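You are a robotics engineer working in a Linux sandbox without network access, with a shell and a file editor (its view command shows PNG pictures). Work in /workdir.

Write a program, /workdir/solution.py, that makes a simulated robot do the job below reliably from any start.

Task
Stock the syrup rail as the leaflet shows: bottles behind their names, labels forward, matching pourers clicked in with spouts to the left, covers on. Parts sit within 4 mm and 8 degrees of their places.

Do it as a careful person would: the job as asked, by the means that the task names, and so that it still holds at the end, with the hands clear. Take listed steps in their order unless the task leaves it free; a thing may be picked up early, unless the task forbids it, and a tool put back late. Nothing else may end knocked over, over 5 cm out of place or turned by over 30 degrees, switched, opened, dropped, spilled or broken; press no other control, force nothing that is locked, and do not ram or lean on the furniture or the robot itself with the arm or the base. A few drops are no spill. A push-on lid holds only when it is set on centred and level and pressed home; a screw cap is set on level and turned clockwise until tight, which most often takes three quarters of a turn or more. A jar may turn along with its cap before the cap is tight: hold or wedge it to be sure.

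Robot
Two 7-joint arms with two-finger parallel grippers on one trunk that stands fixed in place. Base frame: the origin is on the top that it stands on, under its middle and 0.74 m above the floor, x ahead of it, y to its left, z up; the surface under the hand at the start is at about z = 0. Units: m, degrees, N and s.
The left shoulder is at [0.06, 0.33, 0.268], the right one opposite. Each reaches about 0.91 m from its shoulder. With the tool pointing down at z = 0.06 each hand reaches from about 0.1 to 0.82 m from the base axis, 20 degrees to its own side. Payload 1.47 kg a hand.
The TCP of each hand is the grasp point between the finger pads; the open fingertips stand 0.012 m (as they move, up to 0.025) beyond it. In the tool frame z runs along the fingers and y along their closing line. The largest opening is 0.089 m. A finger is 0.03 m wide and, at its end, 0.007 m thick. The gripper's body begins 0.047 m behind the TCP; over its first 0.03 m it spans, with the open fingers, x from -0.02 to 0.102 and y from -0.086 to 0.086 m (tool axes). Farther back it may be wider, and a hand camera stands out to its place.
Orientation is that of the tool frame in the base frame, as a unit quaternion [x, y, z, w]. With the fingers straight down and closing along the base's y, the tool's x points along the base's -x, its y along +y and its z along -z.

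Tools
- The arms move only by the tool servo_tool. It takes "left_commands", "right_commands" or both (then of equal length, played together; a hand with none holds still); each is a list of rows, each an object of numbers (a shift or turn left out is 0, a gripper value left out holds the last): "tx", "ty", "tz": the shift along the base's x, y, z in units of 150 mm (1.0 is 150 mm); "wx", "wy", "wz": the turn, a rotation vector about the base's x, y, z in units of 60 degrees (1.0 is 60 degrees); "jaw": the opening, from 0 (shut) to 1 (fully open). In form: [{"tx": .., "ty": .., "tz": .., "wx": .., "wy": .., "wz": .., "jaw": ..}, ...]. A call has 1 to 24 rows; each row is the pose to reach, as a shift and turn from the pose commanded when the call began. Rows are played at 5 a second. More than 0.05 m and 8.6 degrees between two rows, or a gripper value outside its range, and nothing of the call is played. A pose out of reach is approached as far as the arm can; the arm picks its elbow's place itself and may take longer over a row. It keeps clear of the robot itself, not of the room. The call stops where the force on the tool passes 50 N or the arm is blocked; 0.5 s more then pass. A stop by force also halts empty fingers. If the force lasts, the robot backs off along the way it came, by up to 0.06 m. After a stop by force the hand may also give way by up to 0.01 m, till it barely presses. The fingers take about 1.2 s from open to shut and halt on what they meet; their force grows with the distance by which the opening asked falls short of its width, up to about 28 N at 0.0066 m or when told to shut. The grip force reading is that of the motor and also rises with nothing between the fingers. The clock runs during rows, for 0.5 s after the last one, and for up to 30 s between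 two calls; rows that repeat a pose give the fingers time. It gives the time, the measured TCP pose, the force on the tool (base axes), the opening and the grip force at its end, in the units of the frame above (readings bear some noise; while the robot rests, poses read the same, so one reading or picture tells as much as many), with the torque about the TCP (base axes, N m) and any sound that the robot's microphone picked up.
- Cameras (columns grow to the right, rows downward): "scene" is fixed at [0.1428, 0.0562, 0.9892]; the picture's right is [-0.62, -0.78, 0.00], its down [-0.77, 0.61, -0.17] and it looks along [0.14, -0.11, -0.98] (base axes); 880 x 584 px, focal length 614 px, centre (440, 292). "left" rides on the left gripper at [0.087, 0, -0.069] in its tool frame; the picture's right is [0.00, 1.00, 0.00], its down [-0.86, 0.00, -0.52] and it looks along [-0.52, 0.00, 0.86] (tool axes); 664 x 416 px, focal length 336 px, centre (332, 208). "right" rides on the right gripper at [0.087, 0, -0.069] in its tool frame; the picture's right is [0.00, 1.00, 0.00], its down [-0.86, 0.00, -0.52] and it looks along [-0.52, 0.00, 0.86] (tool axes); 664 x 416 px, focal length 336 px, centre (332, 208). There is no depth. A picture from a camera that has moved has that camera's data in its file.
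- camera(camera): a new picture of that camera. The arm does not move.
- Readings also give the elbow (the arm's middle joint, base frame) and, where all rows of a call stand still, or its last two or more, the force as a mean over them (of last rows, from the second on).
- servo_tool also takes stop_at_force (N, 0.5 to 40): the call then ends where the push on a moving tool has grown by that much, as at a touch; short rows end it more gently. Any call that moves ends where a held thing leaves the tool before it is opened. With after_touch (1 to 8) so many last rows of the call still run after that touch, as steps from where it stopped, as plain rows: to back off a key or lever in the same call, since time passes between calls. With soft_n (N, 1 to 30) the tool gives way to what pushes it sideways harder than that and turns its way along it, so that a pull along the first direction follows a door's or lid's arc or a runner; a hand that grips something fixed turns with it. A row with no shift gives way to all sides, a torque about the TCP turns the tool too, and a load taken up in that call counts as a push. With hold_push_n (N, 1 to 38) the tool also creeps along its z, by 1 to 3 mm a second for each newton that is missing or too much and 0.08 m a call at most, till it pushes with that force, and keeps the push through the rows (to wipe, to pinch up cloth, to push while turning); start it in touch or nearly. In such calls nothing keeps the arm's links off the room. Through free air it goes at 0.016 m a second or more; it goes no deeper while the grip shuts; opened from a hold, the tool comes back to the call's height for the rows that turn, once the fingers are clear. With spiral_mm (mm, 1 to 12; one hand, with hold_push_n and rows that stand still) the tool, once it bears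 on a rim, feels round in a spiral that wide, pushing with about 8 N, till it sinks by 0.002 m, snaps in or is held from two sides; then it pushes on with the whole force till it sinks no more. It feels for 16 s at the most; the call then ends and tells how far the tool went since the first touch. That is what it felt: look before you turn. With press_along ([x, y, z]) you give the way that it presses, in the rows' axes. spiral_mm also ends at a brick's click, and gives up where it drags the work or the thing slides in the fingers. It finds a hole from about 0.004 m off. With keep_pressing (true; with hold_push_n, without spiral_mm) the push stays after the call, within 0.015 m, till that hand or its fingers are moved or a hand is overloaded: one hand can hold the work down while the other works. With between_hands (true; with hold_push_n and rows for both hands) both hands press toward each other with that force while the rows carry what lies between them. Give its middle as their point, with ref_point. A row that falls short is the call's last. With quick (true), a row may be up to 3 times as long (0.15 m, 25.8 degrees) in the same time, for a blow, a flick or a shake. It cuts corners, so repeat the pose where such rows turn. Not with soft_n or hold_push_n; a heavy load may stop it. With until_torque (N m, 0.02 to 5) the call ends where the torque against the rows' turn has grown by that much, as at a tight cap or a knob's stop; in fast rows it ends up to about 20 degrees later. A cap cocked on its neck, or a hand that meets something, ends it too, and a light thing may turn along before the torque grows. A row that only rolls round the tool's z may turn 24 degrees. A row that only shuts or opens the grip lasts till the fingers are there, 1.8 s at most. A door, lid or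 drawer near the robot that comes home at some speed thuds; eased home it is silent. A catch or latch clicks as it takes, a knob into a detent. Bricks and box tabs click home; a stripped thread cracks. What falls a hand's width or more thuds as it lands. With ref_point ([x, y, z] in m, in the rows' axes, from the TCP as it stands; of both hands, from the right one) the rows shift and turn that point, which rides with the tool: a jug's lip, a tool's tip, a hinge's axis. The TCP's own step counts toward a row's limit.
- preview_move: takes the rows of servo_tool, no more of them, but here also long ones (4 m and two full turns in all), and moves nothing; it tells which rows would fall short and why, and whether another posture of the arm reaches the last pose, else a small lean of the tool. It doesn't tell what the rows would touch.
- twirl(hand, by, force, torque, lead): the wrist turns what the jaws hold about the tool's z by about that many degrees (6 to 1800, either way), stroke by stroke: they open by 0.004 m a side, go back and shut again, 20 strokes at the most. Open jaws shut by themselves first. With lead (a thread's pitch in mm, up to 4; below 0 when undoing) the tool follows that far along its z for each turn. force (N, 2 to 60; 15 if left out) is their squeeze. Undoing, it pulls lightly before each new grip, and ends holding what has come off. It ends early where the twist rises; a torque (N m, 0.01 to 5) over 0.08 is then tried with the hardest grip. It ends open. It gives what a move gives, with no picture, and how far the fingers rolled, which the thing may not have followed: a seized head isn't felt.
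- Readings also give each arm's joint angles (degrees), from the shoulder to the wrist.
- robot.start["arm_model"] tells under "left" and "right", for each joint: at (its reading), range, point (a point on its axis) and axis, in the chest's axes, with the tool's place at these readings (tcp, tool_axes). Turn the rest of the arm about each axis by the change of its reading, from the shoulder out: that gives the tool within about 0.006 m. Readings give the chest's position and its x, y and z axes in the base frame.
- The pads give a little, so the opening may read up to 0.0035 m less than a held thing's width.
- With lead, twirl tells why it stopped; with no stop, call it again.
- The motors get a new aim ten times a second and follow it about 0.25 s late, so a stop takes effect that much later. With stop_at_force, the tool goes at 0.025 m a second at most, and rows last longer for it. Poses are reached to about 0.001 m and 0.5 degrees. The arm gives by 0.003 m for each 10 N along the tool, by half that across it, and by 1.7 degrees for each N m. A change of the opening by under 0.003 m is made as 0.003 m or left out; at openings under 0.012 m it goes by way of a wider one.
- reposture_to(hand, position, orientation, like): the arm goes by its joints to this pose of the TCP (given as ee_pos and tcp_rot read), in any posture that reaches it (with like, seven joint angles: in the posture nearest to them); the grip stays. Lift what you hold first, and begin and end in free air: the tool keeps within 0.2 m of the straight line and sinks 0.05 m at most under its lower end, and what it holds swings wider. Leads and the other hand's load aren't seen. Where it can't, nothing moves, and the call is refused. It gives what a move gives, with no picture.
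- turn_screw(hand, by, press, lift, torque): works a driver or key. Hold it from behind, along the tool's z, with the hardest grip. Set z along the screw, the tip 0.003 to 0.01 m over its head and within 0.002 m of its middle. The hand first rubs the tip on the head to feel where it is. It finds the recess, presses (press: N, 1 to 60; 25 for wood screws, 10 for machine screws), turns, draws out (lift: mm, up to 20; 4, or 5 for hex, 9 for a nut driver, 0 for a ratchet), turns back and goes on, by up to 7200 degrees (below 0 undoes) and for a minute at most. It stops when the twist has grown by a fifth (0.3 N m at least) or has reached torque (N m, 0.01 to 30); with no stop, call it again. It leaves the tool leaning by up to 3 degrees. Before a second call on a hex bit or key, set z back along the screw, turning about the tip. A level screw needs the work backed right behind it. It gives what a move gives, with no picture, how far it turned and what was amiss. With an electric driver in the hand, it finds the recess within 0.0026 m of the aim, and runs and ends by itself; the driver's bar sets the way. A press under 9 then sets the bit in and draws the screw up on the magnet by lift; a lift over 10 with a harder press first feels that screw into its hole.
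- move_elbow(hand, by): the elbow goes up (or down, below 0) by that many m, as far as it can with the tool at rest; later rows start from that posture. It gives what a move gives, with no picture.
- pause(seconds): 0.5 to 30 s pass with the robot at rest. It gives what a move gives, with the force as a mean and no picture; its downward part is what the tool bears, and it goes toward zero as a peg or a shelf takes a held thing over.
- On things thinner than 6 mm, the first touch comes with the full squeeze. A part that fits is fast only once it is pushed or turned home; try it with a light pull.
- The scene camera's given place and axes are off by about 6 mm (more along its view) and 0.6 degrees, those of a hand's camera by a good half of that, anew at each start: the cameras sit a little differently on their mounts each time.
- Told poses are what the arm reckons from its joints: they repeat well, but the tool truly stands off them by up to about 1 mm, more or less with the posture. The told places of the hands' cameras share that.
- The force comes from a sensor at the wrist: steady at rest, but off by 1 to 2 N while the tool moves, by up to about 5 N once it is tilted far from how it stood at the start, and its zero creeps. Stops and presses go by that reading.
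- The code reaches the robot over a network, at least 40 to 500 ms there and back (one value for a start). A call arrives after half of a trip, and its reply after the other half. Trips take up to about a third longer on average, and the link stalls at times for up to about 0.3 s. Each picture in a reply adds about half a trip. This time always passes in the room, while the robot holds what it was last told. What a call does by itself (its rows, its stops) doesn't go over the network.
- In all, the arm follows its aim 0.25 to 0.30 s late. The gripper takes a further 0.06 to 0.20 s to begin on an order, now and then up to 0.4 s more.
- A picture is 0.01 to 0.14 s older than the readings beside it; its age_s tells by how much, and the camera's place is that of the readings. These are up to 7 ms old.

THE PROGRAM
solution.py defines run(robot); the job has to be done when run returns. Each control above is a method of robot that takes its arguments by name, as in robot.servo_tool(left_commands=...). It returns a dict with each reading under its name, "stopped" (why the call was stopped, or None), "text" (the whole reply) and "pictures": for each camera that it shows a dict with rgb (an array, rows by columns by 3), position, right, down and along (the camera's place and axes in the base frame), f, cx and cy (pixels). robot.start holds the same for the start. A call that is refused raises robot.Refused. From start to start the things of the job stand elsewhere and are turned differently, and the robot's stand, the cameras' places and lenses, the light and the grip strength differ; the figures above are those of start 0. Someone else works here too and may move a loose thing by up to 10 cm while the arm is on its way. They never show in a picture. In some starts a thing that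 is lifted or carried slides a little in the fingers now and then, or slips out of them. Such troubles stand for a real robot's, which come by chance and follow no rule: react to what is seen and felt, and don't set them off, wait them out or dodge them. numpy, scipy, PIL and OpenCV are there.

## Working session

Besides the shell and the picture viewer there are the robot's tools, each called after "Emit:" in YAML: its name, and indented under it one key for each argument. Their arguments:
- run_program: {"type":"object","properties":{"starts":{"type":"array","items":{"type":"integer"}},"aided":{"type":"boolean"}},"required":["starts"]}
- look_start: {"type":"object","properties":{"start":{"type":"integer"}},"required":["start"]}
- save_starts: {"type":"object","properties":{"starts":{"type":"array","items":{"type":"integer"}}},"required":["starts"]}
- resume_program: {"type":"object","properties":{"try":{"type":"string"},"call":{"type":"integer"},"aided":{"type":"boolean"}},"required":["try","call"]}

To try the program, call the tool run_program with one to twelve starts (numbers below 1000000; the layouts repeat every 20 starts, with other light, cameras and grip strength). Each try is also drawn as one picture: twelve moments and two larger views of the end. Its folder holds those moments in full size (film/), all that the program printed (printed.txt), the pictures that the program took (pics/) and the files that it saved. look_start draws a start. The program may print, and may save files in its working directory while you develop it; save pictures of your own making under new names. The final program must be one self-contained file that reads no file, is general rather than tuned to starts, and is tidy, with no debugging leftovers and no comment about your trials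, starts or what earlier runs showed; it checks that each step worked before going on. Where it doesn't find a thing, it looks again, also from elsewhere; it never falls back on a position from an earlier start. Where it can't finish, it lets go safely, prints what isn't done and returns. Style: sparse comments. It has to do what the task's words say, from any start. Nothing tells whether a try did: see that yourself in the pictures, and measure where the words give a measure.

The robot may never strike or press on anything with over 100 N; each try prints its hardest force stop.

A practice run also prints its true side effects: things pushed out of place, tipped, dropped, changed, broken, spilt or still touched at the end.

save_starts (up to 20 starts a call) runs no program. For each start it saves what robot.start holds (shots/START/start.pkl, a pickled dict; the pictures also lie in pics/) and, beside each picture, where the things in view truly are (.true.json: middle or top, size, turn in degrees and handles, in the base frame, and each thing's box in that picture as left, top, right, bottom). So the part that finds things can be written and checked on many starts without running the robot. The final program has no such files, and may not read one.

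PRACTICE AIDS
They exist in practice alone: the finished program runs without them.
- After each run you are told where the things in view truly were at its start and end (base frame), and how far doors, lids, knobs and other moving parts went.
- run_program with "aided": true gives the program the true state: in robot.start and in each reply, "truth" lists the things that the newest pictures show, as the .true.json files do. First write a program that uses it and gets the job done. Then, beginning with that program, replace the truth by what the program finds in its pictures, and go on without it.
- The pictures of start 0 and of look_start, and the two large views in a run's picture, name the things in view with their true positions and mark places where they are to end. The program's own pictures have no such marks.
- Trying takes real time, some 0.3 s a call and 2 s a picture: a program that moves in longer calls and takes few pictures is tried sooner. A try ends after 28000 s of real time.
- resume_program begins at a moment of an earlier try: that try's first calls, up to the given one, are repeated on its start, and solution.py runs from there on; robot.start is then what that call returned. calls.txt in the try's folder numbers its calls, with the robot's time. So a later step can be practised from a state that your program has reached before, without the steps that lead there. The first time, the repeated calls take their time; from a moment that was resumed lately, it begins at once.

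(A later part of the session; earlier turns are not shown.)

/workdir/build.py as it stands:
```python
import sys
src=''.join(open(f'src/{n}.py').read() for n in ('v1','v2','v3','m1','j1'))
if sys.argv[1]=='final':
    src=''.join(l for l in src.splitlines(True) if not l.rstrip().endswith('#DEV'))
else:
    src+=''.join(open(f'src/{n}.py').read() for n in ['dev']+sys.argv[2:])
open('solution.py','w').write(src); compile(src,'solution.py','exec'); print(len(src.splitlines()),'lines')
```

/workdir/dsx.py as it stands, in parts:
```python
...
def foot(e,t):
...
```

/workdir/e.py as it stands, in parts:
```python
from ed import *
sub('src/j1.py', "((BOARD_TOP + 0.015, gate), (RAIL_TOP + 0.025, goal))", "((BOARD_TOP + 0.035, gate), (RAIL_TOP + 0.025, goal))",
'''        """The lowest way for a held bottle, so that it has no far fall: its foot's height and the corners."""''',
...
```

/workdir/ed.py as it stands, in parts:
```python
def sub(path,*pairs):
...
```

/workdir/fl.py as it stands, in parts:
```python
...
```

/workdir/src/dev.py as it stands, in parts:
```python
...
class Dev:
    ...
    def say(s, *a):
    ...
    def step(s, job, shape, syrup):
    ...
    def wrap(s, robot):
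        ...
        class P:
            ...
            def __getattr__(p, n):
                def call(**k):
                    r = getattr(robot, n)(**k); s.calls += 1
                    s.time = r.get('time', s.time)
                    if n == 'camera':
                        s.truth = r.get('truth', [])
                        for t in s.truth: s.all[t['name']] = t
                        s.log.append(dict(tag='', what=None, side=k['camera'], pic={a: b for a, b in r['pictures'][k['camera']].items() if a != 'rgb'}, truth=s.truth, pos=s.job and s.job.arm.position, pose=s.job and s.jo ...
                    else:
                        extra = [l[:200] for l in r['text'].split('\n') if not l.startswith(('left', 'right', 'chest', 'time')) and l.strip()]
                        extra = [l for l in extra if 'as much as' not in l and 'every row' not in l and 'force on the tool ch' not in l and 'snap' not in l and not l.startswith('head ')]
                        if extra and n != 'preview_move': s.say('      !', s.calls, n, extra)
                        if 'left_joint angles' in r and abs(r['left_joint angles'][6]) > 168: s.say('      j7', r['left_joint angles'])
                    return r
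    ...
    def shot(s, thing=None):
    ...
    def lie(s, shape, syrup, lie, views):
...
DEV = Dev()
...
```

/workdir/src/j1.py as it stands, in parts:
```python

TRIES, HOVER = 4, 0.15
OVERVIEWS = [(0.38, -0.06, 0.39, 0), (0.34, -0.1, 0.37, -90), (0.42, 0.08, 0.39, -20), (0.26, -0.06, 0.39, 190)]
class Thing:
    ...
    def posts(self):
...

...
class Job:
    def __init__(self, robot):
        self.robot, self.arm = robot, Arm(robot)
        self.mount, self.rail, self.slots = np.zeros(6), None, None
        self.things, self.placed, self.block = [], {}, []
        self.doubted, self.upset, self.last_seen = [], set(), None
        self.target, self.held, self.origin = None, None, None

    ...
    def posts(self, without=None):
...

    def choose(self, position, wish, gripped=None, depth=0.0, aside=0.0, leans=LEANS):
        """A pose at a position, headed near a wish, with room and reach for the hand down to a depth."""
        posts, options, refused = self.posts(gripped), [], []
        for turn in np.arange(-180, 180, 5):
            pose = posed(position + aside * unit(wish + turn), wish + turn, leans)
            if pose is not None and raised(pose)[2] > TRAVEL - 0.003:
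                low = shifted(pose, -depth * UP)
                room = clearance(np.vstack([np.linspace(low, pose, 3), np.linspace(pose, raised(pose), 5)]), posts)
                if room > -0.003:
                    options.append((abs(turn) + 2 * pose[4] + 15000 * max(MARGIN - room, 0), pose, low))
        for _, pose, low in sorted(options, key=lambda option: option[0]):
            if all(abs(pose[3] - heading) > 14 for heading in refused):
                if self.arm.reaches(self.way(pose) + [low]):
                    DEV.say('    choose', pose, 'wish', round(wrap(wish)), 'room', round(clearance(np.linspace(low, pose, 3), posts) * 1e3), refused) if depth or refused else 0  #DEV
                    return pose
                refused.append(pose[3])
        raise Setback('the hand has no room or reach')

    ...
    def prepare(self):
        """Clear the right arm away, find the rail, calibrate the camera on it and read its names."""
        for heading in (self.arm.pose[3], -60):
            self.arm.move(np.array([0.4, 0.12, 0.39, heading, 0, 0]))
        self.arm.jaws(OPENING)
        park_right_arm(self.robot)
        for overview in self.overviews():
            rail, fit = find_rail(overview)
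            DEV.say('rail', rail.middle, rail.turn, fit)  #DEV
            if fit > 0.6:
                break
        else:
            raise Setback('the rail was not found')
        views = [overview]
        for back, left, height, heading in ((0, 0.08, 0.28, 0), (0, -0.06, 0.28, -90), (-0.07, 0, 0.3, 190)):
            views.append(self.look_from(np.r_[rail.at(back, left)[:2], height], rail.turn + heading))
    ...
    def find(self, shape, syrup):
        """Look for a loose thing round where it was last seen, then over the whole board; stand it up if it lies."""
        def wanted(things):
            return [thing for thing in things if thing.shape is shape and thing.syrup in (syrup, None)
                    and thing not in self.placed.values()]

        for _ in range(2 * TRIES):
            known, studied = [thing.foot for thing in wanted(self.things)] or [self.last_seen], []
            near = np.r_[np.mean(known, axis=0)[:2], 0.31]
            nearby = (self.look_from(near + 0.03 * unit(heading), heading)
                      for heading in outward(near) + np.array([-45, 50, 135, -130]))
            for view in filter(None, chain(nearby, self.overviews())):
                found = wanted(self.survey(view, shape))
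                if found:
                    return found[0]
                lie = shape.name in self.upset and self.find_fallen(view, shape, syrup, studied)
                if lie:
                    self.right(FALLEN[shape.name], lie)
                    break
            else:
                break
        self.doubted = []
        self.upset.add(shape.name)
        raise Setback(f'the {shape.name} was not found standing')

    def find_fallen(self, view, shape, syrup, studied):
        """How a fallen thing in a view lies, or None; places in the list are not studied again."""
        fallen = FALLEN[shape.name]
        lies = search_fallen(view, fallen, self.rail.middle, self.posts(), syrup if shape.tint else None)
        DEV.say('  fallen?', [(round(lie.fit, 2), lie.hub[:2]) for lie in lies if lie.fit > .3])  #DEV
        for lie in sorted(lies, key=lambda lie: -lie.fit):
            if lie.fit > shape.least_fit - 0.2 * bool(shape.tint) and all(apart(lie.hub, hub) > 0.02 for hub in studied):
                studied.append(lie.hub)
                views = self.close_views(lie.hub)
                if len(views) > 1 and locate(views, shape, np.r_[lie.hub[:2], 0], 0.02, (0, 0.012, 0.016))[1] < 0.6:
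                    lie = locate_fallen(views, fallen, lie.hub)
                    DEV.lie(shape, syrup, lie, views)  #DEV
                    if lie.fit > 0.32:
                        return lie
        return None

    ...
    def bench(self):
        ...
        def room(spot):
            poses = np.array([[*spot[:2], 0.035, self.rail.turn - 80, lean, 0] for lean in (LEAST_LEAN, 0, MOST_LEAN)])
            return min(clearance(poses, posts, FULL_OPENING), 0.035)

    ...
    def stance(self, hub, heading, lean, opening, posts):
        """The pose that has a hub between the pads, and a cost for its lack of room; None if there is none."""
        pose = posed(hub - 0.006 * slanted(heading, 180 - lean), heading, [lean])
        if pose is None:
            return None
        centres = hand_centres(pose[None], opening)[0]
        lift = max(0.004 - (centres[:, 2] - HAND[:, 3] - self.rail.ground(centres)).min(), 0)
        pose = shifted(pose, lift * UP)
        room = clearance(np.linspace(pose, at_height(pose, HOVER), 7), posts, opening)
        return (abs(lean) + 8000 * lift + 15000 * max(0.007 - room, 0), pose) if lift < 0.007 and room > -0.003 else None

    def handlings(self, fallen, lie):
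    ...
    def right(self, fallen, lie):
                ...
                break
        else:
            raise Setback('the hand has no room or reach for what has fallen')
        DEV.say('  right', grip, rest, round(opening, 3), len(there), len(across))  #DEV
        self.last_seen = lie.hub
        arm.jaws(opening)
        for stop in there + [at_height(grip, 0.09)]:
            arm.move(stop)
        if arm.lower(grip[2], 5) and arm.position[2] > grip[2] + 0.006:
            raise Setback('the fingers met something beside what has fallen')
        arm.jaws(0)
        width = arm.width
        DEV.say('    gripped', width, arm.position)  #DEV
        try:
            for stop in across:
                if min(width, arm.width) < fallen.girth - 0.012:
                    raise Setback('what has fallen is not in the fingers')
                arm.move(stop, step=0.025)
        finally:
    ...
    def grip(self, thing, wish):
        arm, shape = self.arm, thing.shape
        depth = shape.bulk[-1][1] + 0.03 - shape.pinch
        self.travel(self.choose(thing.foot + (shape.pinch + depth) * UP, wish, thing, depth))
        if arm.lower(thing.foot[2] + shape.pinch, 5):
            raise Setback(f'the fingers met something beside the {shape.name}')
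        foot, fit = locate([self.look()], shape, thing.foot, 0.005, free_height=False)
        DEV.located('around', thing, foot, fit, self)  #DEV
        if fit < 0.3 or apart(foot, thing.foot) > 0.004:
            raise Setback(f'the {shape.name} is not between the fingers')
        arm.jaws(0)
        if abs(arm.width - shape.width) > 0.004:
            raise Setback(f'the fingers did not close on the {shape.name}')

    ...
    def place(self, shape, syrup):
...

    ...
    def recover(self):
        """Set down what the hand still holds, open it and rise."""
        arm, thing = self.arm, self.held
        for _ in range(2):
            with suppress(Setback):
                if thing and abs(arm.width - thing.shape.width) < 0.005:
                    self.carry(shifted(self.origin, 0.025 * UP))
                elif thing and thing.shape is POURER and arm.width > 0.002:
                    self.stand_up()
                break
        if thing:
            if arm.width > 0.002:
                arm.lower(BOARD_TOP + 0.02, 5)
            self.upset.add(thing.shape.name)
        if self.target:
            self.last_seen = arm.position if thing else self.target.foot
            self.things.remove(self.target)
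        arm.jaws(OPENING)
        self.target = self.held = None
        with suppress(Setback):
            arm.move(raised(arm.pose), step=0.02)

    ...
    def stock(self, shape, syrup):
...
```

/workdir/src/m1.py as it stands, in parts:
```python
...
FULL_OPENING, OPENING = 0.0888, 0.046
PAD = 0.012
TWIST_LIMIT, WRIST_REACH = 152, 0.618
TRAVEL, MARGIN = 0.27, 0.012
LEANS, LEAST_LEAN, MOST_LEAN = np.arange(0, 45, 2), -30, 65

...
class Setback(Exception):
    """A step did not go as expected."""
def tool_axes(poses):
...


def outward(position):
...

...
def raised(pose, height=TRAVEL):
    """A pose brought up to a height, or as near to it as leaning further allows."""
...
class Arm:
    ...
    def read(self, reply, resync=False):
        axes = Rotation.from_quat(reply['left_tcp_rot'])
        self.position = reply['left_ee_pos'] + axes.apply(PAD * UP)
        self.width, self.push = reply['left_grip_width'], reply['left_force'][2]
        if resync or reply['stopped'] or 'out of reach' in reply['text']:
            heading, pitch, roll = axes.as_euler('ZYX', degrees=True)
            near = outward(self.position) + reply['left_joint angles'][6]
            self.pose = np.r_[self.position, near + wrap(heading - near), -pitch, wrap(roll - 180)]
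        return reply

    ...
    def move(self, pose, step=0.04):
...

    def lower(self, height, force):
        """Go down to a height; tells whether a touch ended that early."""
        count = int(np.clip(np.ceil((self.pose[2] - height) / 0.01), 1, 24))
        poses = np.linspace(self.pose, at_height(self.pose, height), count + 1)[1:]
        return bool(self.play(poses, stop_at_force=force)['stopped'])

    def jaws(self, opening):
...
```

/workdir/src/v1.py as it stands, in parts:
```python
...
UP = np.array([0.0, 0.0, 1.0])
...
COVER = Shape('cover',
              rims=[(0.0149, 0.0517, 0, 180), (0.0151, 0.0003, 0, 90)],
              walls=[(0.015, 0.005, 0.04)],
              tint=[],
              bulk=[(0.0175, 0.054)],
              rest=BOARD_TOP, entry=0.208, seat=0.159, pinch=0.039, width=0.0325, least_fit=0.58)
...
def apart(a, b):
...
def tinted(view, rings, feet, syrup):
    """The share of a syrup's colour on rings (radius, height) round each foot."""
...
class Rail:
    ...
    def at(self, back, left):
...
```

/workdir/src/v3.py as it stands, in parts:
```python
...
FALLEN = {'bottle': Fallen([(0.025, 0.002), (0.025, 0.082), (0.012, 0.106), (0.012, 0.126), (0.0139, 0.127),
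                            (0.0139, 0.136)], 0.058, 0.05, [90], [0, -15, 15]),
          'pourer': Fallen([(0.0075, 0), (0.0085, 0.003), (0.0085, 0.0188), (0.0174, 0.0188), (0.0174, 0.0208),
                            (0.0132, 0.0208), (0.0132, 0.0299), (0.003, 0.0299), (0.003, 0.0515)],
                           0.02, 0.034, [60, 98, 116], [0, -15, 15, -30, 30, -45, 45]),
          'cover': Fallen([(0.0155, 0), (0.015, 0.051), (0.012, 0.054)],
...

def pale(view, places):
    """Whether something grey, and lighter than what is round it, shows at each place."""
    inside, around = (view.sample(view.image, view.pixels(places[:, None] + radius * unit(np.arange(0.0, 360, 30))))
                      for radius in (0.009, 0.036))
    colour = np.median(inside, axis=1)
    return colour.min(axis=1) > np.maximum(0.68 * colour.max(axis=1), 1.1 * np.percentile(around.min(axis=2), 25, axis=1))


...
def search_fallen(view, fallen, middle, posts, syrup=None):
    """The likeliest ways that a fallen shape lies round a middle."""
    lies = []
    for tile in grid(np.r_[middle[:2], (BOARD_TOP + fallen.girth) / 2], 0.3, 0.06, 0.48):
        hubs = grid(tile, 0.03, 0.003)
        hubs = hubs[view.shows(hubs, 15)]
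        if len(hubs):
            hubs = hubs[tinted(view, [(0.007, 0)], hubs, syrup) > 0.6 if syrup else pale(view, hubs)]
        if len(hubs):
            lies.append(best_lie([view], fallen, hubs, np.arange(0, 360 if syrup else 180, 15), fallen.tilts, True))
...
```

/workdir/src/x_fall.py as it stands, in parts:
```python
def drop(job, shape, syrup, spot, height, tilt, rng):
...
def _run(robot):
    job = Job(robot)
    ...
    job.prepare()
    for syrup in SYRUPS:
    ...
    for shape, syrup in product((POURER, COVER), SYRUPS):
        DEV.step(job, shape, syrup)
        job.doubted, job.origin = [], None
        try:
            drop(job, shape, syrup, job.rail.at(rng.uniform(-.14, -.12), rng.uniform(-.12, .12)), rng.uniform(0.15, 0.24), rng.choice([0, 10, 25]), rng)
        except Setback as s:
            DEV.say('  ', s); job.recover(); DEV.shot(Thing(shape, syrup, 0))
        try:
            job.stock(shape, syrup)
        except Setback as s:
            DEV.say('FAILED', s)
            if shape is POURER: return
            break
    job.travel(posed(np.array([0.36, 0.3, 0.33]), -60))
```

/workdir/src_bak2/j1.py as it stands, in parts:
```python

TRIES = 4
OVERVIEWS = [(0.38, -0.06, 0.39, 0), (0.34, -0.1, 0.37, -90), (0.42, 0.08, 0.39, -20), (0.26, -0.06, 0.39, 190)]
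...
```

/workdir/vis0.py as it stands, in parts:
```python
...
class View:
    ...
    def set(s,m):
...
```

```bash
cd /workdir; python3 - <<'EOF'
from ed import *
sub('src/m1.py',
'''TRAVEL, MARGIN = 0.27, 0.012
''','''TRAVEL, HOVER, MARGIN = 0.27, 0.15, 0.012
HOME, HOME_JOINTS = np.array([0.3, 0.05, 0.39, -50, 0, 0]), [45, -20, 3, 108, 0, 90, 0]
''',
'''        self.width, self.push = reply['left_grip_width'], reply['left_force'][2]
''','''        self.width, self.push, self.joints = reply['left_grip_width'], reply['left_force'][2], reply['left_joint angles']
''',"reply['left_joint angles'][6]","self.joints[4] + self.joints[6]",
'''    def lower(self, height, force):''','''    def withdraw(self):
        """Rise, and go home by the joints if the forearm has rolled over."""
        with suppress(Setback):
            self.move(raised(self.pose, TRAVEL + 0.03), step=0.02)
        if abs(self.joints[4]) > 25 and self.position[2] > TRAVEL:
            axes = Rotation.from_matrix(tool_axes(HOME))
            self.read(self.robot.reposture_to(hand='left', position=(HOME[:3] - axes.apply(PAD * UP)).tolist(),
                                              orientation=axes.as_quat().tolist(), like=HOME_JOINTS), resync=True)

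    def lower(self, height, force):''')
sub('src/v3.py','0.3, 0.06, 0.48)','0.3, 0.06, 0.36)')
sub('src/j1.py','TRIES, HOVER = 4, 0.15','TRIES = 4',
'''        with suppress(Setback):
            arm.move(raised(arm.pose), step=0.02)
''','''        with suppress(self.robot.Refused):
            arm.withdraw()
''',
'''            arm.jaws(OPENING)

    def observe''','''            arm.jaws(OPENING)
        arm.withdraw()

    def observe''',
'''        self.doubted, self.upset, self.last_seen = [], set(), None
''','''        self.doubted, self.blocked, self.upset, self.last_seen = [], [], set(), None
''',
'''        self.doubted = []
        self.upset.add(shape.name)
''','''        self.last_seen, self.doubted = near, []
        self.things = [thing for thing in self.things if not wanted([thing])]
        self.upset.add(shape.name)
''',
'''            if lie.fit > shape.least_fit - 0.2 * bool(shape.tint) and all(apart(lie.hub, hub) > 0.02 for hub in studied):
''','''            if lie.fit > (0.35 if shape.tint else 0.5) and all(apart(lie.hub, hub) > 0.02 for hub in studied):
''',
'''                    if lie.fit > 0.32:
''','''                    if lie.fit > 0.32 and all(coloured(view, lie.hub[None], syrup) for view in views):
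''',
'''        fallen = FALLEN[shape.name]
        lies = search_fallen(view, fallen, self.rail.middle, self.posts(), syrup if shape.tint else None)
''','''        fallen, syrup = FALLEN[shape.name], syrup if shape.tint else None
        lies = search_fallen(view, fallen, self.rail.middle, self.posts(), syrup)
''',
'''    def choose(self''','''    def was_blocked(self, pose):
        """How often the fingers met something when they went down like this."""
        return sum(apart(pose[:2], other[:2]) < 0.012 and abs(wrap(2 * (pose[3] - other[3]))) < 50 for other in self.blocked)

    def descend(self, height):
        if self.arm.lower(height, 5) and self.arm.position[2] > height + 0.003:
            self.blocked.append(self.arm.pose)
            raise Setback('the fingers met something on the way down')

    def choose(self''',
'''                    options.append((abs(turn) + 2 * pose[4] + 15000 * max(MARGIN - room, 0), pose, low))
''','''                    cost = abs(turn) + 2 * pose[4] + 15000 * max(MARGIN - room, 0) + 300 * self.was_blocked(pose)
                    options.append((cost, pose, low))
''',
'''        if arm.lower(thing.foot[2] + shape.pinch, 5):
            raise Setback(f'the fingers met something beside the {shape.name}')
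''','''        self.descend(thing.foot[2] + shape.pinch)
''',
'''        if arm.lower(grip[2], 5) and arm.position[2] > grip[2] + 0.006:
            raise Setback('the fingers met something beside what has fallen')
''','''        self.descend(grip[2])
''',
'''        return (abs(lean) + 8000 * lift + 15000 * max(0.007 - room, 0), pose) if lift < 0.007 and room > -0.003 else None
''','''        # Leaning far in the arm's own plane takes the wrist through its straight posture, where it may flip.
        straight = max(lean - 35, 0) * max(40 - abs(pose[3] - outward(pose) + 5), 0) / 8
        cost = abs(lean) + straight + 8000 * lift + 15000 * max(0.007 - room, 0) + 500 * self.was_blocked(pose)
        return (cost, pose) if lift < 0.007 and room > -0.003 else None
''',
'''            poses = np.array([[*spot[:2], 0.035, self.rail.turn - 80, lean, 0] for lean in (LEAST_LEAN, 0, MOST_LEAN)])
''','''            poses = np.array([[*spot[:2], 0.035, self.rail.turn + heading, lean, 0]
                              for heading, lean in ((-80, LEAST_LEAN), (-80, 0), (-110, MOST_LEAN))])
''')
sub('src/v3.py','''def pale(view, places):
    """Whether something grey, and lighter than what is round it, shows at each place."""
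''','''def coloured(view, places, syrup):
    """Whether each place shows a syrup's colour or, without one, a grey that is lighter than what is round it."""
    if syrup:
        return tinted(view, [(0.007, 0)], places, syrup) > 0.55
''','hubs[tinted(view, [(0.007, 0)], hubs, syrup) > 0.6 if syrup else pale(view, hubs)]','hubs[coloured(view, hubs, syrup)]')
sub('src/x_fall.py','''        DEV.step(job, shape, syrup)
        job.doubted, job.origin = [], None
        try:
''','''        DEV.step(job, shape, syrup)
        job.doubted, job.origin = [], None
        if shape is COVER and syrup != 'violet':
            job.stock(shape, syrup); continue
        try:
            if shape is COVER:
                for k in range(3):
                    try:
                        drop(job, shape, syrup, job.rail.at(rng.uniform(-.14, -.12), rng.uniform(-.12, .12)), rng.uniform(0.15, 0.24), rng.choice([10, 25]), rng)
                    except Setback as s:
                        DEV.say('  ', s) if 'test' in str(s) else DEV.say('SETBACK', s, 'width'); job.recover(); DEV.shot(Thing(shape, syrup, 0))
''')
sub('src/dev.py',"if 'left_joint angles' in r and abs(r['left_joint angles'][6]) > 168:","if 'left_joint angles' in r and (abs(r['left_joint angles'][6]) > 168 or n == 'reposture_to'):")
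EOF
python3 build.py dev x_fall
```

```text
1485 lines
```

Emit:
run_program:
  starts: [241,246,247,248,249,250]
  aided: true

```text
start 241: the program ran to its end; ended at 1696 s after 1047 calls; force stops 0; side effects: none; picture: runs/031_start241/film.png
truly, at the start (base frame, m): small honey bottle middle [0.253, -0.097, 0.08], turned -50.0 degrees; dust cover middle [0.303, -0.321, 0.039], turned -123.0 degrees; small grenadine bottle middle [0.261, -0.18, 0.08], turned -115.0 degrees; dust cover middle [0.322, -0.251, 0.039], turned -90.0 degrees; small mint bottle middle [0.261, 0.07, 0.08], turned -75.0 degrees; dust cover middle [0.38, -0.315, 0.039], turned -90.0 degrees; small violet bottle middle [0.251, -0.013, 0.08], turned -140.0 degrees; dust cover middle [0.392, -0.251, 0.039], turned -90.0 degrees; yellow pourer middle [0.374, 0.18, 0.051], turned -20.0 degrees; red pourer middle [0.316, 0.18, 0.051], turned 110.0 degrees; green pourer middle [0.432, 0.18, 0.051], turned -150.0 degrees; purple pourer middle [0.258, 0.18, 0.051], turned 40.0 degrees; pourer block middle [0.345, 0.18, 0.023], turned -90.0 degrees; syrup rail middle [0.4, -0.055, 0.037], turned -90.0 degrees; syrup leaflet middle [0.625, -0.055, 0.133], turned -90.0 degrees; black prep board middle [0.355, -0.055, 0.006], turned -90.0 degrees
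truly, at the end (base frame, m): small honey bottle middle [0.4, 0.049, 0.088], turned -91.0 degrees; dust cover middle [0.336, -0.038, 0.039], turned 68.0 degrees; small grenadine bottle middle [0.399, -0.02, 0.088], turned -91.0 degrees; dust cover middle [0.399, -0.019, 0.186], turned -70.0 degrees; small mint bottle middle [0.399, -0.09, 0.088], turned -92.0 degrees; dust cover middle [0.399, -0.09, 0.186], turned -78.0 degrees; small violet bottle middle [0.399, -0.16, 0.088], turned -91.0 degrees; dust cover middle [0.4, 0.049, 0.186], turned -69.0 degrees; yellow pourer middle [0.4, 0.049, 0.173], turned -89.0 degrees; red pourer middle [0.399, -0.02, 0.173], turned -88.0 degrees; green pourer middle [0.399, -0.09, 0.173], turned -88.0 degrees; purple pourer middle [0.399, -0.16, 0.173], turned -91.0 degrees; pourer block middle [0.345, 0.18, 0.023], turned -90.0 degrees

start 246: the program ran to its end; ended at 2645 s after 1632 calls; force stops 0; side effects: none; picture: runs/031_start246/film.png
truly, at the start (base frame, m): small honey bottle middle [0.203, -0.147, 0.08], turned -50.0 degrees; dust cover middle [0.26, -0.365, 0.039], turned -90.0 degrees; small grenadine bottle middle [0.194, -0.232, 0.08], turned -124.0 degrees; dust cover middle [0.272, -0.301, 0.039], turned -90.0 degrees; small mint bottle middle [0.211, 0.02, 0.08], turned -75.0 degrees; dust cover middle [0.33, -0.365, 0.039], turned -90.0 degrees; small violet bottle middle [0.201, -0.063, 0.08], turned -140.0 degrees; dust cover middle [0.342, -0.301, 0.039], turned -90.0 degrees; yellow pourer middle [0.324, 0.13, 0.051], turned -20.0 degrees; red pourer middle [0.266, 0.13, 0.051], turned 110.0 degrees; green pourer middle [0.382, 0.13, 0.051], turned -150.0 degrees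; purple pourer middle [0.208, 0.13, 0.051], turned 40.0 degrees; syrup rail middle [0.35, -0.105, 0.037], turned -90.0 degrees; pourer block middle [0.295, 0.13, 0.023], turned -90.0 degrees; syrup leaflet middle [0.575, -0.105, 0.133], turned -90.0 degrees; black prep board middle [0.305, -0.105, 0.006], turned -90.0 degrees
truly, at the end (base frame, m): small honey bottle middle [0.351, -0.001, 0.088], turned -90.0 degrees; dust cover middle [0.349, -0.141, 0.186], turned -103.0 degrees; small grenadine bottle middle [0.349, -0.07, 0.088], turned -90.0 degrees; dust cover middle [0.204, -0.149, 0.039], turned 120.0 degrees; small mint bottle middle [0.349, -0.141, 0.088], turned -91.0 degrees; dust cover middle [0.349, -0.069, 0.186], turned -76.0 degrees; small violet bottle middle [0.35, -0.21, 0.088], turned -91.0 degrees; dust cover middle [0.351, -0.001, 0.186], turned -73.0 degrees; yellow pourer middle [0.351, -0.001, 0.173], turned -89.0 degrees; red pourer middle [0.349, -0.07, 0.173], turned -88.0 degrees; green pourer middle [0.349, -0.141, 0.173], turned -90.0 degrees; purple pourer middle [0.35, -0.21, 0.173], turned -90.0 degrees; pourer block middle [0.295, 0.13, 0.023], turned -90.0 degrees

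start 247: the program crashed; ended at 1778 s after 1149 calls; force stops 0; side effects: none; picture: runs/031_start247/film.png
truly, at the start (base frame, m): small honey bottle middle [0.203, -0.147, 0.08], turned -50.0 degrees; dust cover middle [0.269, -0.376, 0.039], turned -31.0 degrees; small grenadine bottle middle [0.211, -0.23, 0.08], turned -115.0 degrees; dust cover middle [0.272, -0.301, 0.039], turned -90.0 degrees; small mint bottle middle [0.211, 0.02, 0.08], turned -75.0 degrees; dust cover middle [0.33, -0.365, 0.039], turned -90.0 degrees; small violet bottle middle [0.201, -0.063, 0.08], turned -140.0 degrees; dust cover middle [0.342, -0.301, 0.039], turned -90.0 degrees; yellow pourer middle [0.324, 0.13, 0.051], turned -20.0 degrees; red pourer middle [0.266, 0.13, 0.051], turned 110.0 degrees; green pourer middle [0.382, 0.13, 0.051], turned -150.0 degrees; purple pourer middle [0.208, 0.13, 0.051], turned 40.0 degrees; syrup leaflet middle [0.575, -0.105, 0.133], turned -90.0 degrees; syrup rail middle [0.35, -0.105, 0.037], turned -90.0 degrees; pourer block middle [0.295, 0.13, 0.023], turned -90.0 degrees; black prep board middle [0.305, -0.105, 0.006], turned -90.0 degrees
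truly, at the end (base frame, m): small honey bottle middle [0.351, -0.001, 0.088], turned -91.0 degrees; dust cover middle [0.192, -0.139, 0.028], turned 81.0 degrees; small grenadine bottle middle [0.351, -0.071, 0.088], turned -90.0 degrees; small mint bottle middle [0.351, -0.141, 0.088], turned -90.0 degrees; small violet bottle middle [0.351, -0.211, 0.088], turned -90.0 degrees; dust cover middle [0.351, -0.001, 0.186], turned -73.0 degrees; yellow pourer middle [0.351, -0.001, 0.173], turned -91.0 degrees; black prep board middle [0.305, -0.105, 0.006], turned -90.0 degrees; syrup rail middle [0.35, -0.105, 0.037], turned -90.0 degrees; pourer block middle [0.295, 0.13, 0.023], turned -90.0 degrees; syrup leaflet middle [0.575, -0.105, 0.133], turned -90.0 degrees
Traceback (most recent call last):
  File "solution.py", line 1435, in run
    _run(DEV.wrap(robot))
    ~~~~^^^^^^^^^^^^^^^^^
  File "solution.py", line 1476, in _run
    drop(job, shape, syrup, job.rail.at(rng.uniform(-.14, -.12), rng.uniform(-.12, .12)), rng.uniform(0.15, 0.24), rng.choice([0, 10, 25]), rng)
    ~~~~^^^^^^^^^^^^^^^^^^^^^^^^^^^^^^^^^^^^^^^^^^^^^^^^^^^^^^^^^^^^^^^^^^^^^^^^^^^^^^^^^^^^^^^^^^^^^^^^^^^^^^^^^^^^^^^^^^^^^^^^^^^^^^^^^^^^^^^^
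  File "solution.py", line 1444, in drop
    thing = job.find(shape, syrup)
  File "solution.py", line 895, in find
    self.right(FALLEN[shape.name], lie)
    ~~~~~~~~~~^^^^^^^^^^^^^^^^^^^^^^^^^
  File "solution.py", line 1004, in right
    arm.move(stop, step=0.025)
    ~~~~~~~~^^^^^^^^^^^^^^^^^^
  File "solution.py", line 698, in move
    reply = self.play(poses)
  File "solution.py", line 687, in play
    reply = self.robot.servo_tool(left_commands=self.rows(poses), **options)
  File "solution.py", line 1362, in call
    r = getattr(robot, n)(**k); s.calls += 1
Refused: row 1 steps farther than a row can; nothing moved

start 248: the program ran to its end; ended at 2337 s after 1265 calls; force stops 0; side effects: none; picture: runs/031_start248/film.png
truly, at the start (base frame, m): small honey bottle middle [0.203, -0.147, 0.08], turned -50.0 degrees; dust cover middle [0.26, -0.365, 0.039], turned -90.0 degrees; small grenadine bottle middle [0.192, -0.235, 0.08], turned 142.0 degrees; dust cover middle [0.272, -0.301, 0.039], turned -90.0 degrees; small mint bottle middle [0.211, 0.02, 0.08], turned -75.0 degrees; dust cover middle [0.33, -0.365, 0.039], turned -90.0 degrees; small violet bottle middle [0.201, -0.063, 0.08], turned -140.0 degrees; dust cover middle [0.356, -0.305, 0.039], turned 163.0 degrees; yellow pourer middle [0.324, 0.13, 0.051], turned -20.0 degrees; red pourer middle [0.266, 0.13, 0.051], turned 110.0 degrees; green pourer middle [0.382, 0.13, 0.051], turned -150.0 degrees; purple pourer middle [0.208, 0.13, 0.051], turned 40.0 degrees; syrup leaflet middle [0.575, -0.105, 0.133], turned -90.0 degrees; syrup rail middle [0.35, -0.105, 0.037], turned -90.0 degrees; pourer block middle [0.295, 0.13, 0.023], turned -90.0 degrees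; black prep board middle [0.305, -0.105, 0.006], turned -90.0 degrees
truly, at the end (base frame, m): small honey bottle middle [0.351, -0.001, 0.088], turned -90.0 degrees; dust cover middle [0.08, -0.088, 0.017], turned 133.0 degrees; small grenadine bottle middle [0.35, -0.071, 0.088], turned -91.0 degrees; dust cover middle [0.35, -0.071, 0.186], turned -73.0 degrees; small mint bottle middle [0.349, -0.14, 0.088], turned -91.0 degrees; dust cover middle [0.349, -0.14, 0.186], turned -80.0 degrees; small violet bottle middle [0.351, -0.21, 0.088], turned -92.0 degrees; dust cover middle [0.351, 0.0, 0.186], turned 180.0 degrees; yellow pourer middle [0.351, -0.001, 0.173], turned -89.0 degrees; red pourer middle [0.35, -0.071, 0.173], turned -90.0 degrees; green pourer middle [0.349, -0.14, 0.173], turned -90.0 degrees; purple pourer middle [0.351, -0.21, 0.173], turned -91.0 degrees; pourer block middle [0.295, 0.13, 0.023], turned -90.0 degrees

start 249: the program ran to its end; ended at 1679 s after 1177 calls; force stops 0; side effects: none; picture: runs/031_start249/film.png
truly, at the start (base frame, m): small honey bottle middle [0.203, -0.147, 0.08], turned -50.0 degrees; dust cover middle [0.26, -0.365, 0.039], turned -90.0 degrees; small grenadine bottle middle [0.222, -0.233, 0.08], turned -177.0 degrees; dust cover middle [0.272, -0.301, 0.039], turned -90.0 degrees; small mint bottle middle [0.211, 0.02, 0.08], turned -75.0 degrees; dust cover middle [0.33, -0.365, 0.039], turned -90.0 degrees; small violet bottle middle [0.201, -0.063, 0.08], turned -140.0 degrees; dust cover middle [0.342, -0.301, 0.039], turned -90.0 degrees; yellow pourer middle [0.324, 0.13, 0.051], turned -20.0 degrees; red pourer middle [0.266, 0.13, 0.051], turned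 110.0 degrees; green pourer middle [0.382, 0.13, 0.051], turned -150.0 degrees; purple pourer middle [0.208, 0.13, 0.051], turned 40.0 degrees; syrup leaflet middle [0.575, -0.105, 0.133], turned -90.0 degrees; syrup rail middle [0.35, -0.105, 0.037], turned -90.0 degrees; pourer block middle [0.295, 0.13, 0.023], turned -90.0 degrees; black prep board middle [0.305, -0.105, 0.006], turned -90.0 degrees
truly, at the end (base frame, m): small honey bottle middle [0.351, -0.001, 0.088], turned -89.0 degrees; dust cover middle [0.281, -0.108, 0.039], turned 104.0 degrees; small grenadine bottle middle [0.35, -0.07, 0.088], turned -90.0 degrees; dust cover middle [0.35, -0.07, 0.186], turned -72.0 degrees; small mint bottle middle [0.35, -0.139, 0.088], turned -90.0 degrees; dust cover middle [0.349, -0.139, 0.186], turned -81.0 degrees; small violet bottle middle [0.35, -0.209, 0.088], turned -90.0 degrees; dust cover middle [0.352, -0.001, 0.186], turned -73.0 degrees; yellow pourer middle [0.351, -0.001, 0.173], turned -90.0 degrees; red pourer middle [0.35, -0.07, 0.173], turned -91.0 degrees; green pourer middle [0.35, -0.139, 0.173], turned -91.0 degrees; purple pourer middle [0.35, -0.209, 0.173], turned -89.0 degrees; pourer block middle [0.295, 0.13, 0.023], turned -90.0 degrees

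start 250: the program ran to its end; ended at 987 s after 653 calls; force stops 0; side effects: none; picture: runs/031_start250/film.png
truly, at the start (base frame, m): small honey bottle middle [0.203, -0.147, 0.08], turned -50.0 degrees; dust cover middle [0.274, -0.373, 0.039], turned 139.0 degrees; small grenadine bottle middle [0.211, -0.23, 0.08], turned -115.0 degrees; dust cover middle [0.289, -0.301, 0.039], turned 165.0 degrees; small mint bottle middle [0.211, 0.02, 0.08], turned -75.0 degrees; dust cover middle [0.33, -0.365, 0.039], turned -90.0 degrees; small violet bottle middle [0.201, -0.063, 0.08], turned -140.0 degrees; dust cover middle [0.342, -0.301, 0.039], turned -90.0 degrees; yellow pourer middle [0.324, 0.13, 0.051], turned -20.0 degrees; red pourer middle [0.266, 0.13, 0.051], turned 110.0 degrees; green pourer middle [0.382, 0.13, 0.051], turned -150.0 degrees; purple pourer middle [0.208, 0.13, 0.051], turned 40.0 degrees; pourer block middle [0.295, 0.13, 0.023], turned -90.0 degrees; syrup rail middle [0.35, -0.105, 0.037], turned -90.0 degrees; syrup leaflet middle [0.575, -0.105, 0.133], turned -90.0 degrees; black prep board middle [0.305, -0.105, 0.006], turned -90.0 degrees
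truly, at the end (base frame, m): small honey bottle middle [0.35, -0.001, 0.088], turned -89.0 degrees; dust cover middle [0.274, -0.373, 0.039], turned 139.0 degrees; small grenadine bottle middle [0.349, -0.07, 0.088], turned -92.0 degrees; dust cover middle [0.289, -0.301, 0.039], turned 165.0 degrees; small mint bottle middle [0.349, -0.14, 0.088], turned -91.0 degrees; dust cover middle [0.33, -0.365, 0.039], turned -90.0 degrees; small violet bottle middle [0.35, -0.21, 0.088], turned -87.0 degrees; dust cover middle [0.342, -0.301, 0.039], turned -90.0 degrees; yellow pourer middle [0.35, -0.001, 0.173], turned -92.0 degrees; red pourer middle [0.349, -0.07, 0.173], turned -90.0 degrees; green pourer middle [0.151, -0.277, 0.022], turned 120.0 degrees; purple pourer middle [0.208, 0.13, 0.051], turned 40.0 degrees; syrup rail middle [0.35, -0.105, 0.037], turned -90.0 degrees; black prep board middle [0.305, -0.105, 0.006], turned -90.0 degrees; pourer block middle [0.295, 0.13, 0.023], turned -90.0 degrees; syrup leaflet middle [0.575, -0.105, 0.133], turned -90.0 degrees
```

```bash
cd /workdir; python3 fl.py '031*'
```

```text
031_start241 
   ph L0.68:116/116 R(-10>-10 o0.068) L0.51:116/116 R(-30>26) L0.71:60/60 R(-30>30) 
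   pg L0.70:116/116 R(30>-26) L0.70:60/61 R(-30>30) 
   pm L0.47:98/104 R(25>63) L0.67:60/60 R(-30>30) 
   pv L0.49:116/116 R(-30>26) L0.67:60/61 R(-30>30) 
   ch 
   cg 
   cm 
   cv L0.48:91/91 R(-30>61^) [the hand has no room or reach] [the hand has no room or reach] [the hand has no room or reach] [the hand has no room or reach] [the hand has no room or reach] [the hand has no room or reach] [the hand has no room or reach] [the hand has no room or reach] [the hand has no room or reach] FAILED the hand has no room or reach
031_start246 
   ph 
   pg L0.72:116/116 R(-10>46) L0.69:60/61 R(-30>30) 
   pm L0.56:116/116 R(-30>26) L0.66:60/61 R(-30>30) [OUT] L0.49:60/60 R(-15>-15) L0.68:60/60 R(-15>45) 
   pv L0.74:116/114 R(-10>-10) L0.54:98/99 R(-15>23) L0.73:60/60 R(-30>30) [OUT] 
   ch 
   cg 
   cm [OUT] 
   cv L0.63:91/91 R(-15>-15 o0.063^) L0.54:91/91 R(0>0) L0.54:91/91 R(65>-26^) [OUT] L0.46:91/91 R(0>0 o0.058) L0.54:91/91 R(0>0^) [OUT] L0.68:91/91 R(-30>61^) L0.63:91/91 R(-5>-5^) L0.55:101/91e4@1129 R(-5>5) L0.55:91/91e4@1155 R(65>-26^) [row 1 steps farther than a row can; nothing moved] L0.49:91/91e3@1184 R(0>0) L0.60:91/91 R(65>-26^) [row 1 steps farther than a row can; nothing moved] L0.56:91/91 R(0>0 o0.058) L0.55:91/91e3@1261 R(0>0^) L0.51:91/91e3@1286 R(-30>61^) [OUT] L0.52:91/91 R(10>10) L0.55:91/91 R(65>-26^) [the cover did not go into its place] [the cover did not go into its place] [the cover did not go into its place] [the cover did not go into its place] [the cover did not go into its place] FAILED the cover did not go into its place
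031_start247 
   ph L0.68:60/60 R(0>0^) L0.70:60/60 R(-15>45) 
   pg L0.71:116/116 R(-20>36) L0.70:60/60 R(-30>30) 
   pm L0.63:60/60 R(-5>-5^) L0.71:60/60 R(-15>45) 
   pv L0.62:116/116 R(-10>-10 o0.068^) L0.48:116/116 R(-30>26) L0.71:60/61e3@677 R(-30>30) [OUT] L0.72:116/116 R(-15>41) L0.71:60/61e3@729 R(-30>30) 
   ch 
   cg 
   cm 
   cv L0.32:91/0e148@929 L0.37:91/0e192@935 L0.55:91/91e4@945 R(-5>-5 o0.058) L0.58:91/91 R(0>0^) L0.51:91/91e4@994 R(65>-26^) [OUT] L0.57:91/91 R(25>25 o0.058) L0.52:91/91 R(-30>61) L0.50:91/91e3@1085 R(0>0) L0.62:91/91 R(0>0) L0.56:91/91 R(65>-26^)
031_start248 
   ph L0.65:116/116 R(-10>-10 o0.068) L0.45:116/116 R(-30>26) L0.68:60/60 R(-30>30) 
   pg 
   pm L0.57:116/115 R(25>25 o0.068^) L0.41:116/116 R(-20>36) L0.67:60/60 R(-30>30) 
   pv L0.62:116/116 R(25>25 o0.068^) L0.59:116/116 R(-25>31) L0.68:60/60 R(-30>30) 
   ch 
   cg 
   cm 
   cv [the cover was not found standing] [the cover was not found standing] L0.37:91/0e187@940 [the cover was not found standing] L0.34:91/0e187@1015 [the cover was not found standing] [the cover was not found standing] L0.34:91/0e187@1091 [the cover was not found standing] L0.36:91/0e187@1133 [the cover was not found standing] L0.34:91/0e187@1174 [the cover was not found standing] L0.36:91/0e187@1216 [the cover was not found standing] L0.37:91/0e187@1257 [the cover was not found standing] FAILED the cover was not found standing
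031_start249 
   ph L0.61:116/116 R(0>0) L0.51:116/116 R(-15>41) L0.73:60/61 R(-30>30) 
   pg L0.54:116/116 R(-20>36) L0.65:60/60 R(-30>30) 
   pm L0.66:116/116 R(-10>-10^) L0.48:116/116 R(-15>41) L0.69:60/61 R(-30>30) [the pourer is not where it was expected] L0.52:116/116 R(-10>46) L0.66:60/60 R(-30>30) [the pourer was not found standing] 
   pv L0.71:116/116 R(5>61^) L0.72:60/60 R(-15>45) 
   ch 
   cg 
   cm 
   cv [the fingers met something on the way down] [the cover is not between the fingers] [the cover is not between the fingers] [the cover is not between the fingers] [the cover is not between the fingers] [the cover is not between the fingers] [the fingers met something on the way down] [the cover is not between the fingers] [the cover is not between the fingers] [the hand has no room or reach] FAILED the hand has no room or reach
031_start250 
   ph L0.53:60/60 R(-10>50) 
   pg L0.56:60/60 R(-30>30^) 
   pm L0.66:116/116 R(0>0^) [OUT] [the pourer was not found standing] [the pourer was not found standing] [the pourer was not found standing] [the pourer was not found standing] [the pourer was not found standing] [the pourer was not found standing] [the pourer was not found standing] FAILED the pourer was not found standing
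```

```bash
cd /workdir; echo 246; awk '/== cover violet/{p=1} p' runs/031_start246/log.txt | grep -E 'lie|right|SETBACK|j7|!|FINAL dust|down|DROPPED' | cut -c1-200 | head -70; echo 249; awk '/== cover violet/{p=1} p' runs/031_start249/log.txt | cut -c1-200 | sed -n 1,40p
```

```text
246
      ! 905 servo_tool ['heard: thud']
DROPPED cover 0.21 25 call 906
    lie #169 c918 fit 0.63 [ 0.284 -0.15   0.03 ] az 40 tilt 91 true 91 err [ 0.306 -1.82   1.909]
  right [   0.283   -0.15     0.036 -169.959  -15.       0.   ] [  0.21   -0.144   0.033  70.196 -15.      0.   ] 0.063 1 5
    lie #172 c945 fit 0.54 [ 0.209 -0.143  0.03 ] az -110 tilt 91 true 91 err [-0.853  0.665  2.118]
  right [   0.209   -0.143    0.036 -109.537    0.       0.   ] [  0.209  -0.146   0.033 -79.804   0.      0.   ] 0.052 1 3
    lie #175 c968 fit 0.54 [ 0.206 -0.144  0.028] az 103 tilt 91 true 91 err [-2.556  2.102  0.099]
  right [  0.205  -0.139   0.034 -77.136  65.      0.   ] [  0.21   -0.143   0.044  70.196 -26.      0.   ] 0.052 3 5
      ! 981 servo_tool ['heard: thud', 'stopped in row 9 (left hand): the held thing left the tool; the commanded pose is now the measured one']
SETBACK stopped in row 9 (left hand): the held thing left the tool; the commanded pose is now the measured one width
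    lie #179 c998 fit 0.46 [ 0.107 -0.12   0.016] az 145 tilt 91 true 91 err [-1.719  1.494 -1.154]
  right [   0.107   -0.12     0.022 -199.875    0.       0.   ] [  0.209  -0.146   0.033 -64.804   0.      0.   ] 0.058 3 3
    lie #182 c1023 fit 0.54 [ 0.208 -0.146  0.03 ] az 114 tilt 91 true 91 err [-0.215 -0.817  1.695]
  right [  0.208  -0.146   0.036 -66.097   0.      0.   ] [ 0.209 -0.146  0.033 70.196  0.     0.   ] 0.052 1 5
      ! 1033 servo_tool ['heard: thud', 'stopped in row 7 (left hand): the held thing left the tool; the commanded pose is now the measured one']
SETBACK stopped in row 7 (left hand): the held thing left the tool; the commanded pose is now the measured one width
    lie #186 c1048 fit 0.68 [ 0.209 -0.132  0.029] az 63 tilt 91 true 91 err [-1.469  0.552  0.313]
  right [  0.21   -0.129   0.035  63.448 -30.      0.   ] [   0.211   -0.141    0.042 -109.804   61.       0.   ] 0.052 3 5
      j7 [174.4, -38.5, -116.0, 137.4, 108.1, 20.8, -170.7]
      j7 [174.9, -42.6, -117.0, 136.3, 109.6, 19.1, -175.4]
      j7 [174.9, -42.7, -117.1, 136.1, 109.3, 19.1, -175.3]
      j7 [45.8, -19.4, 2.8, 107.8, 1.0, 91.5, -1.6]
      ! 1088 servo_tool ['heard: thud']
DROPPED cover 0.18 10 call 1089
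    lie #194 c1103 fit 0.63 [ 0.269 -0.178  0.03 ] az -39 tilt 91 true 91 err [0.776 0.957 1.776]
  right [   0.268   -0.178    0.036 -219.495   -5.       0.   ] [ 0.209 -0.145  0.033 70.196 -5.     0.   ] 0.052 1 5
    lie #197 c1129 fit 0.55 [ 0.209 -0.146  0.032] az -113 tilt 100.88596464493793 true 91 err [0.025 0.692 4.175]
  right [   0.209   -0.146    0.038 -113.401   -5.       0.   ] [  0.209  -0.145   0.033 -79.804   4.886   0.   ] 0.052 3 3
    lie #200 c1155 fit 0.55 [ 0.209 -0.143  0.028] az 98 tilt 91 true 91 err [-0.196  3.879 -0.17 ]
  right [  0.208  -0.138   0.034 -81.784  65.      0.   ] [  0.21   -0.143   0.044  70.196 -26.      0.   ] 0.052 3 5
SETBACK row 1 steps farther than a row can; nothing moved width 0.0456 [ 0.209 -0.14   0.15  -8.933 23.013  0.18 ]
      j7 [44.7, -19.6, 3.5, 108.0, 1.4, 91.5, -2.0]
    lie #205 c1184 fit 0.49 [ 0.192 -0.138  0.028] az 174 tilt 91 true 91 err [-3.351 -0.038  0.317]
  right [   0.192   -0.138    0.034 -186.458    0.       0.   ] [  0.209  -0.146   0.033 -79.804   0.      0.   ] 0.052 1 3
    lie #208 c1207 fit 0.60 [ 0.207 -0.148  0.029] az 98 tilt 91 true 91 err [-1.688 -0.823  0.908]
  right [  0.207  -0.143   0.034 -82.255  65.      0.   ] [  0.21   -0.143   0.044  70.196 -26.      0.   ] 0.052 3 5
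SETBACK row 1 steps farther than a row can; nothing moved width 0.0464 [  0.207  -0.143   0.15  -45.759  33.658   0.074]
      j7 [46.3, -19.5, 2.3, 107.9, 1.0, 91.4, -1.6]
    lie #213 c1237 fit 0.56 [ 0.201 -0.139  0.029] az 134 tilt 91 true 91 err [-0.661 -0.664  1.128]
  right [   0.201   -0.139    0.035 -211.462    0.       0.   ] [  0.209  -0.146   0.033 -64.804   0.      0.   ] 0.058 1 3
    lie #216 c1261 fit 0.55 [ 0.206 -0.142  0.029] az 117 tilt 91 true 91 err [-3.01   1.942  0.668]
  right [  0.206  -0.142   0.035 -63.331   0.      0.   ] [ 0.209 -0.146  0.033 70.196  0.     0.   ] 0.052 1 5
    lie #219 c1286 fit 0.51 [ 0.21  -0.142  0.031] az 70 tilt 91 true 91 err [-0.305  0.205  3.45 ]
  right [  0.211  -0.139   0.037  69.774 -30.      0.   ] [   0.211   -0.141    0.042 -109.804   61.       0.   ] 0.052 1 5
      ! 1295 servo_tool ['heard: thud', 'stopped in row 5 (left hand): the held thing left the tool; the commanded pose is now the measured one']
SETBACK stopped in row 5 (left hand): the held thing left the tool; the commanded pose is now the measured one width 0.0456 [ 0.211 -0.139  0.15  50.72   4.819 -0.001]
    lie #224 c1314 fit 0.52 [ 0.26  -0.043  0.03 ] az -60 tilt 91 true 91 err [1.439 0.545 1.299]
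  right [  0.26   -0.042   0.036 -60.281  10.      0.   ] [  0.209  -0.145   0.033 -79.804  10.      0.   ] 0.052 1 3
    lie #227 c1337 fit 0.55 [ 0.205 -0.144  0.028] az 101 tilt 91 true 91 err [-2.448  2.627  0.273]
  right [  0.203  -0.138   0.034 -78.615  65.      0.   ] [  0.21   -0.143   0.044  70.196 -26.      0.   ] 0.052 3 5
    down True 55.0 -0.3 0.032
    down True 54.8 0.0 0.032
    down True 54.8 0.0 0.032
      ! 1393 servo_tool ['the left tool went since the first touch: [0.0, -0.0006, 0.0001]']
SETBACK the cover did not go into its place width 0.032 [  0.348  -0.213   0.272 -61.181  -0.256  -0.018]
    down True 51.4 -0.1 0.0316
    down True 51.3 -0.3 0.0316
    down True 51.2 0.2 0.0316
      ! 1449 servo_tool ['the left tool went since the first touch: [-0.0006, -0.0001, 0.0]']
SETBACK the cover did not go into its place width 0.0316 [  0.351  -0.213   0.272 -61.849  -0.059   0.098]
    down True 50.5 -0.1 0.0316
    down True 50.5 -0.5 0.0316
    down True 50.2 -0.5 0.0316
      ! 1504 servo_tool ['the left tool went since the first touch: [0.0, 0.0002, 0.0]']
SETBACK the cover did not go into its place width 0.0316 [  0.352  -0.213   0.272 -61.338   0.215  -0.139]
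    down True 54.3 -0.2 0.0316
    down True 54.7 -0.3 0.0316
    down True 55.0 -0.6 0.0316
      ! 1560 servo_tool ['the left tool went since the first touch: [-0.0005, 0.0001, 0.0]']
SETBACK the cover did not go into its place width 0.0316 [  0.348  -0.212   0.272 -61.595   0.433   0.392]
249
== cover violet 1346.8 call 918
  survey [' 0.78 e1']
    observe  #165 c924 h-64 l8 fit 0.81 [ 260.16  -364.884   13.069] err [ 0.2 -0.9  1.1] tilt 0
    observe  #166 c927 h-74 l8 fit 0.81 [ 260.168 -364.767   12.824] err [ 0.2 -0.8  0.8] tilt 0
    choose [  0.26   -0.365   0.097 -73.928   8.      0.   ] wish -74 room 25 []
    around   #167 c931 h-74 l8 fit 0.74 [ 260.016 -365.069   12.818] err [ 0.  -1.1  0.8] tilt 0
      ! 938 servo_tool ['heard: thud']
DROPPED cover 0.19 10 call 939
   test drop
    SHOT 942 [([0.281, -0.108, 0.039], 104.0, 180), ([0.35, -0.07, 0.186], -72.0, 0), ([0.349, -0.139, 0.186], -81.0, 0), ([0.351, -0.001, 0.186], -73.0, 0)]
  survey [' 0.60 e1']
    observe  #170 c949 h-84 l0 fit 0.77 [ 281.587 -108.509   19.164] err [ 0.6 -1.6  7.2] tilt 180
    observe  #171 c954 h-83 l0 fit 0.76 [ 282.017 -108.957   19.685] err [ 1.  -2.   7.7] tilt 180
    choose [  0.282  -0.109   0.104 -83.171   0.      0.   ] wish -63 room -1 []
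SETBACK the fingers met something on the way down width
    SHOT 961 [([0.281, -0.108, 0.039], 104.0, 180), ([0.35, -0.07, 0.186], -72.0, 0), ([0.349, -0.139, 0.186], -81.0, 0), ([0.351, -0.001, 0.186], -73.0, 0)]
  survey [' 0.72 e2']
    observe  #174 c968 h-178 l0 fit 0.73 [ 278.424 -106.5     20.956] err [-2.6  0.5  9. ] tilt 180
    observe  #175 c973 h-178 l0 fit 0.71 [ 278.96  -106.686   20.476] err [-2.   0.3  8.5] tilt 180
    choose [  0.279  -0.107   0.104 -88.37    0.      0.   ] wish -63 room 1 []
    around   #176 c979 h-88 l0 fit 0.61 [ 281.728 -112.943   20.478] err [ 0.7 -6.   8.5] tilt 180
SETBACK the cover is not between the fingers width
    SHOT 982 [([0.281, -0.108, 0.039], 104.0, 180), ([0.35, -0.07, 0.186], -72.0, 0), ([0.351, -0.001, 0.186], -73.0, 0)]
  survey [' 0.75 e1']
    observe  #179 c989 h-178 l0 fit 0.73 [ 278.68  -106.719   19.834] err [-2.3  0.2  7.8] tilt 180
    observe  #180 c994 h-178 l0 fit 0.73 [ 278.938 -106.554   20.205] err [-2.1  0.4  8.2] tilt 180
    choose [  0.279  -0.107   0.104 -88.366   0.      0.   ] wish -63 room 1 []
    around   #181 c1000 h-88 l0 fit 0.64 [ 280.626 -112.559   20.206] err [-0.4 -5.6  8.2] tilt 180
   the cover is not between the fingers
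    SHOT 1003 [([0.281, -0.108, 0.039], 104.0, 180), ([0.35, -0.07, 0.186], -72.0, 0), ([0.351, -0.001, 0.186], -73.0, 0)]
== cover violet 1454.7 call 1003
  survey [' 0.66 e3']
    observe  #184 c1010 h-178 l0 fit 0.74 [ 278.157 -106.397   20.68 ] err [-2.8  0.6  8.7] tilt 180
    observe  #185 c1015 h-178 l0 fit 0.74 [ 277.794 -106.454   21.653] err [-3.2  0.5  9.7] tilt 180
    choose [  0.278  -0.106   0.106 -88.48    0.      0.   ] wish -63 room 2 []
    around   #186 c1021 h-88 l0 fit 0.59 [ 280.672 -113.798   21.653] err [-0.3 -6.8  9.7] tilt 180
SETBACK the cover is not between the fingers width 0.0465 [  0.278  -0.106   0.061 -88.48    0.      0.   ]
  survey [' 0.75 e1']
    observe  #190 c1032 h-178 l0 fit 0.75 [ 277.801 -106.335   20.659] err [-3.2  0.6  8.7] tilt 180
    observe  #191 c1037 h-178 l0 fit 0.75 [ 278.083 -106.372   21.506] err [-2.9  0.6  9.5] tilt 180
```

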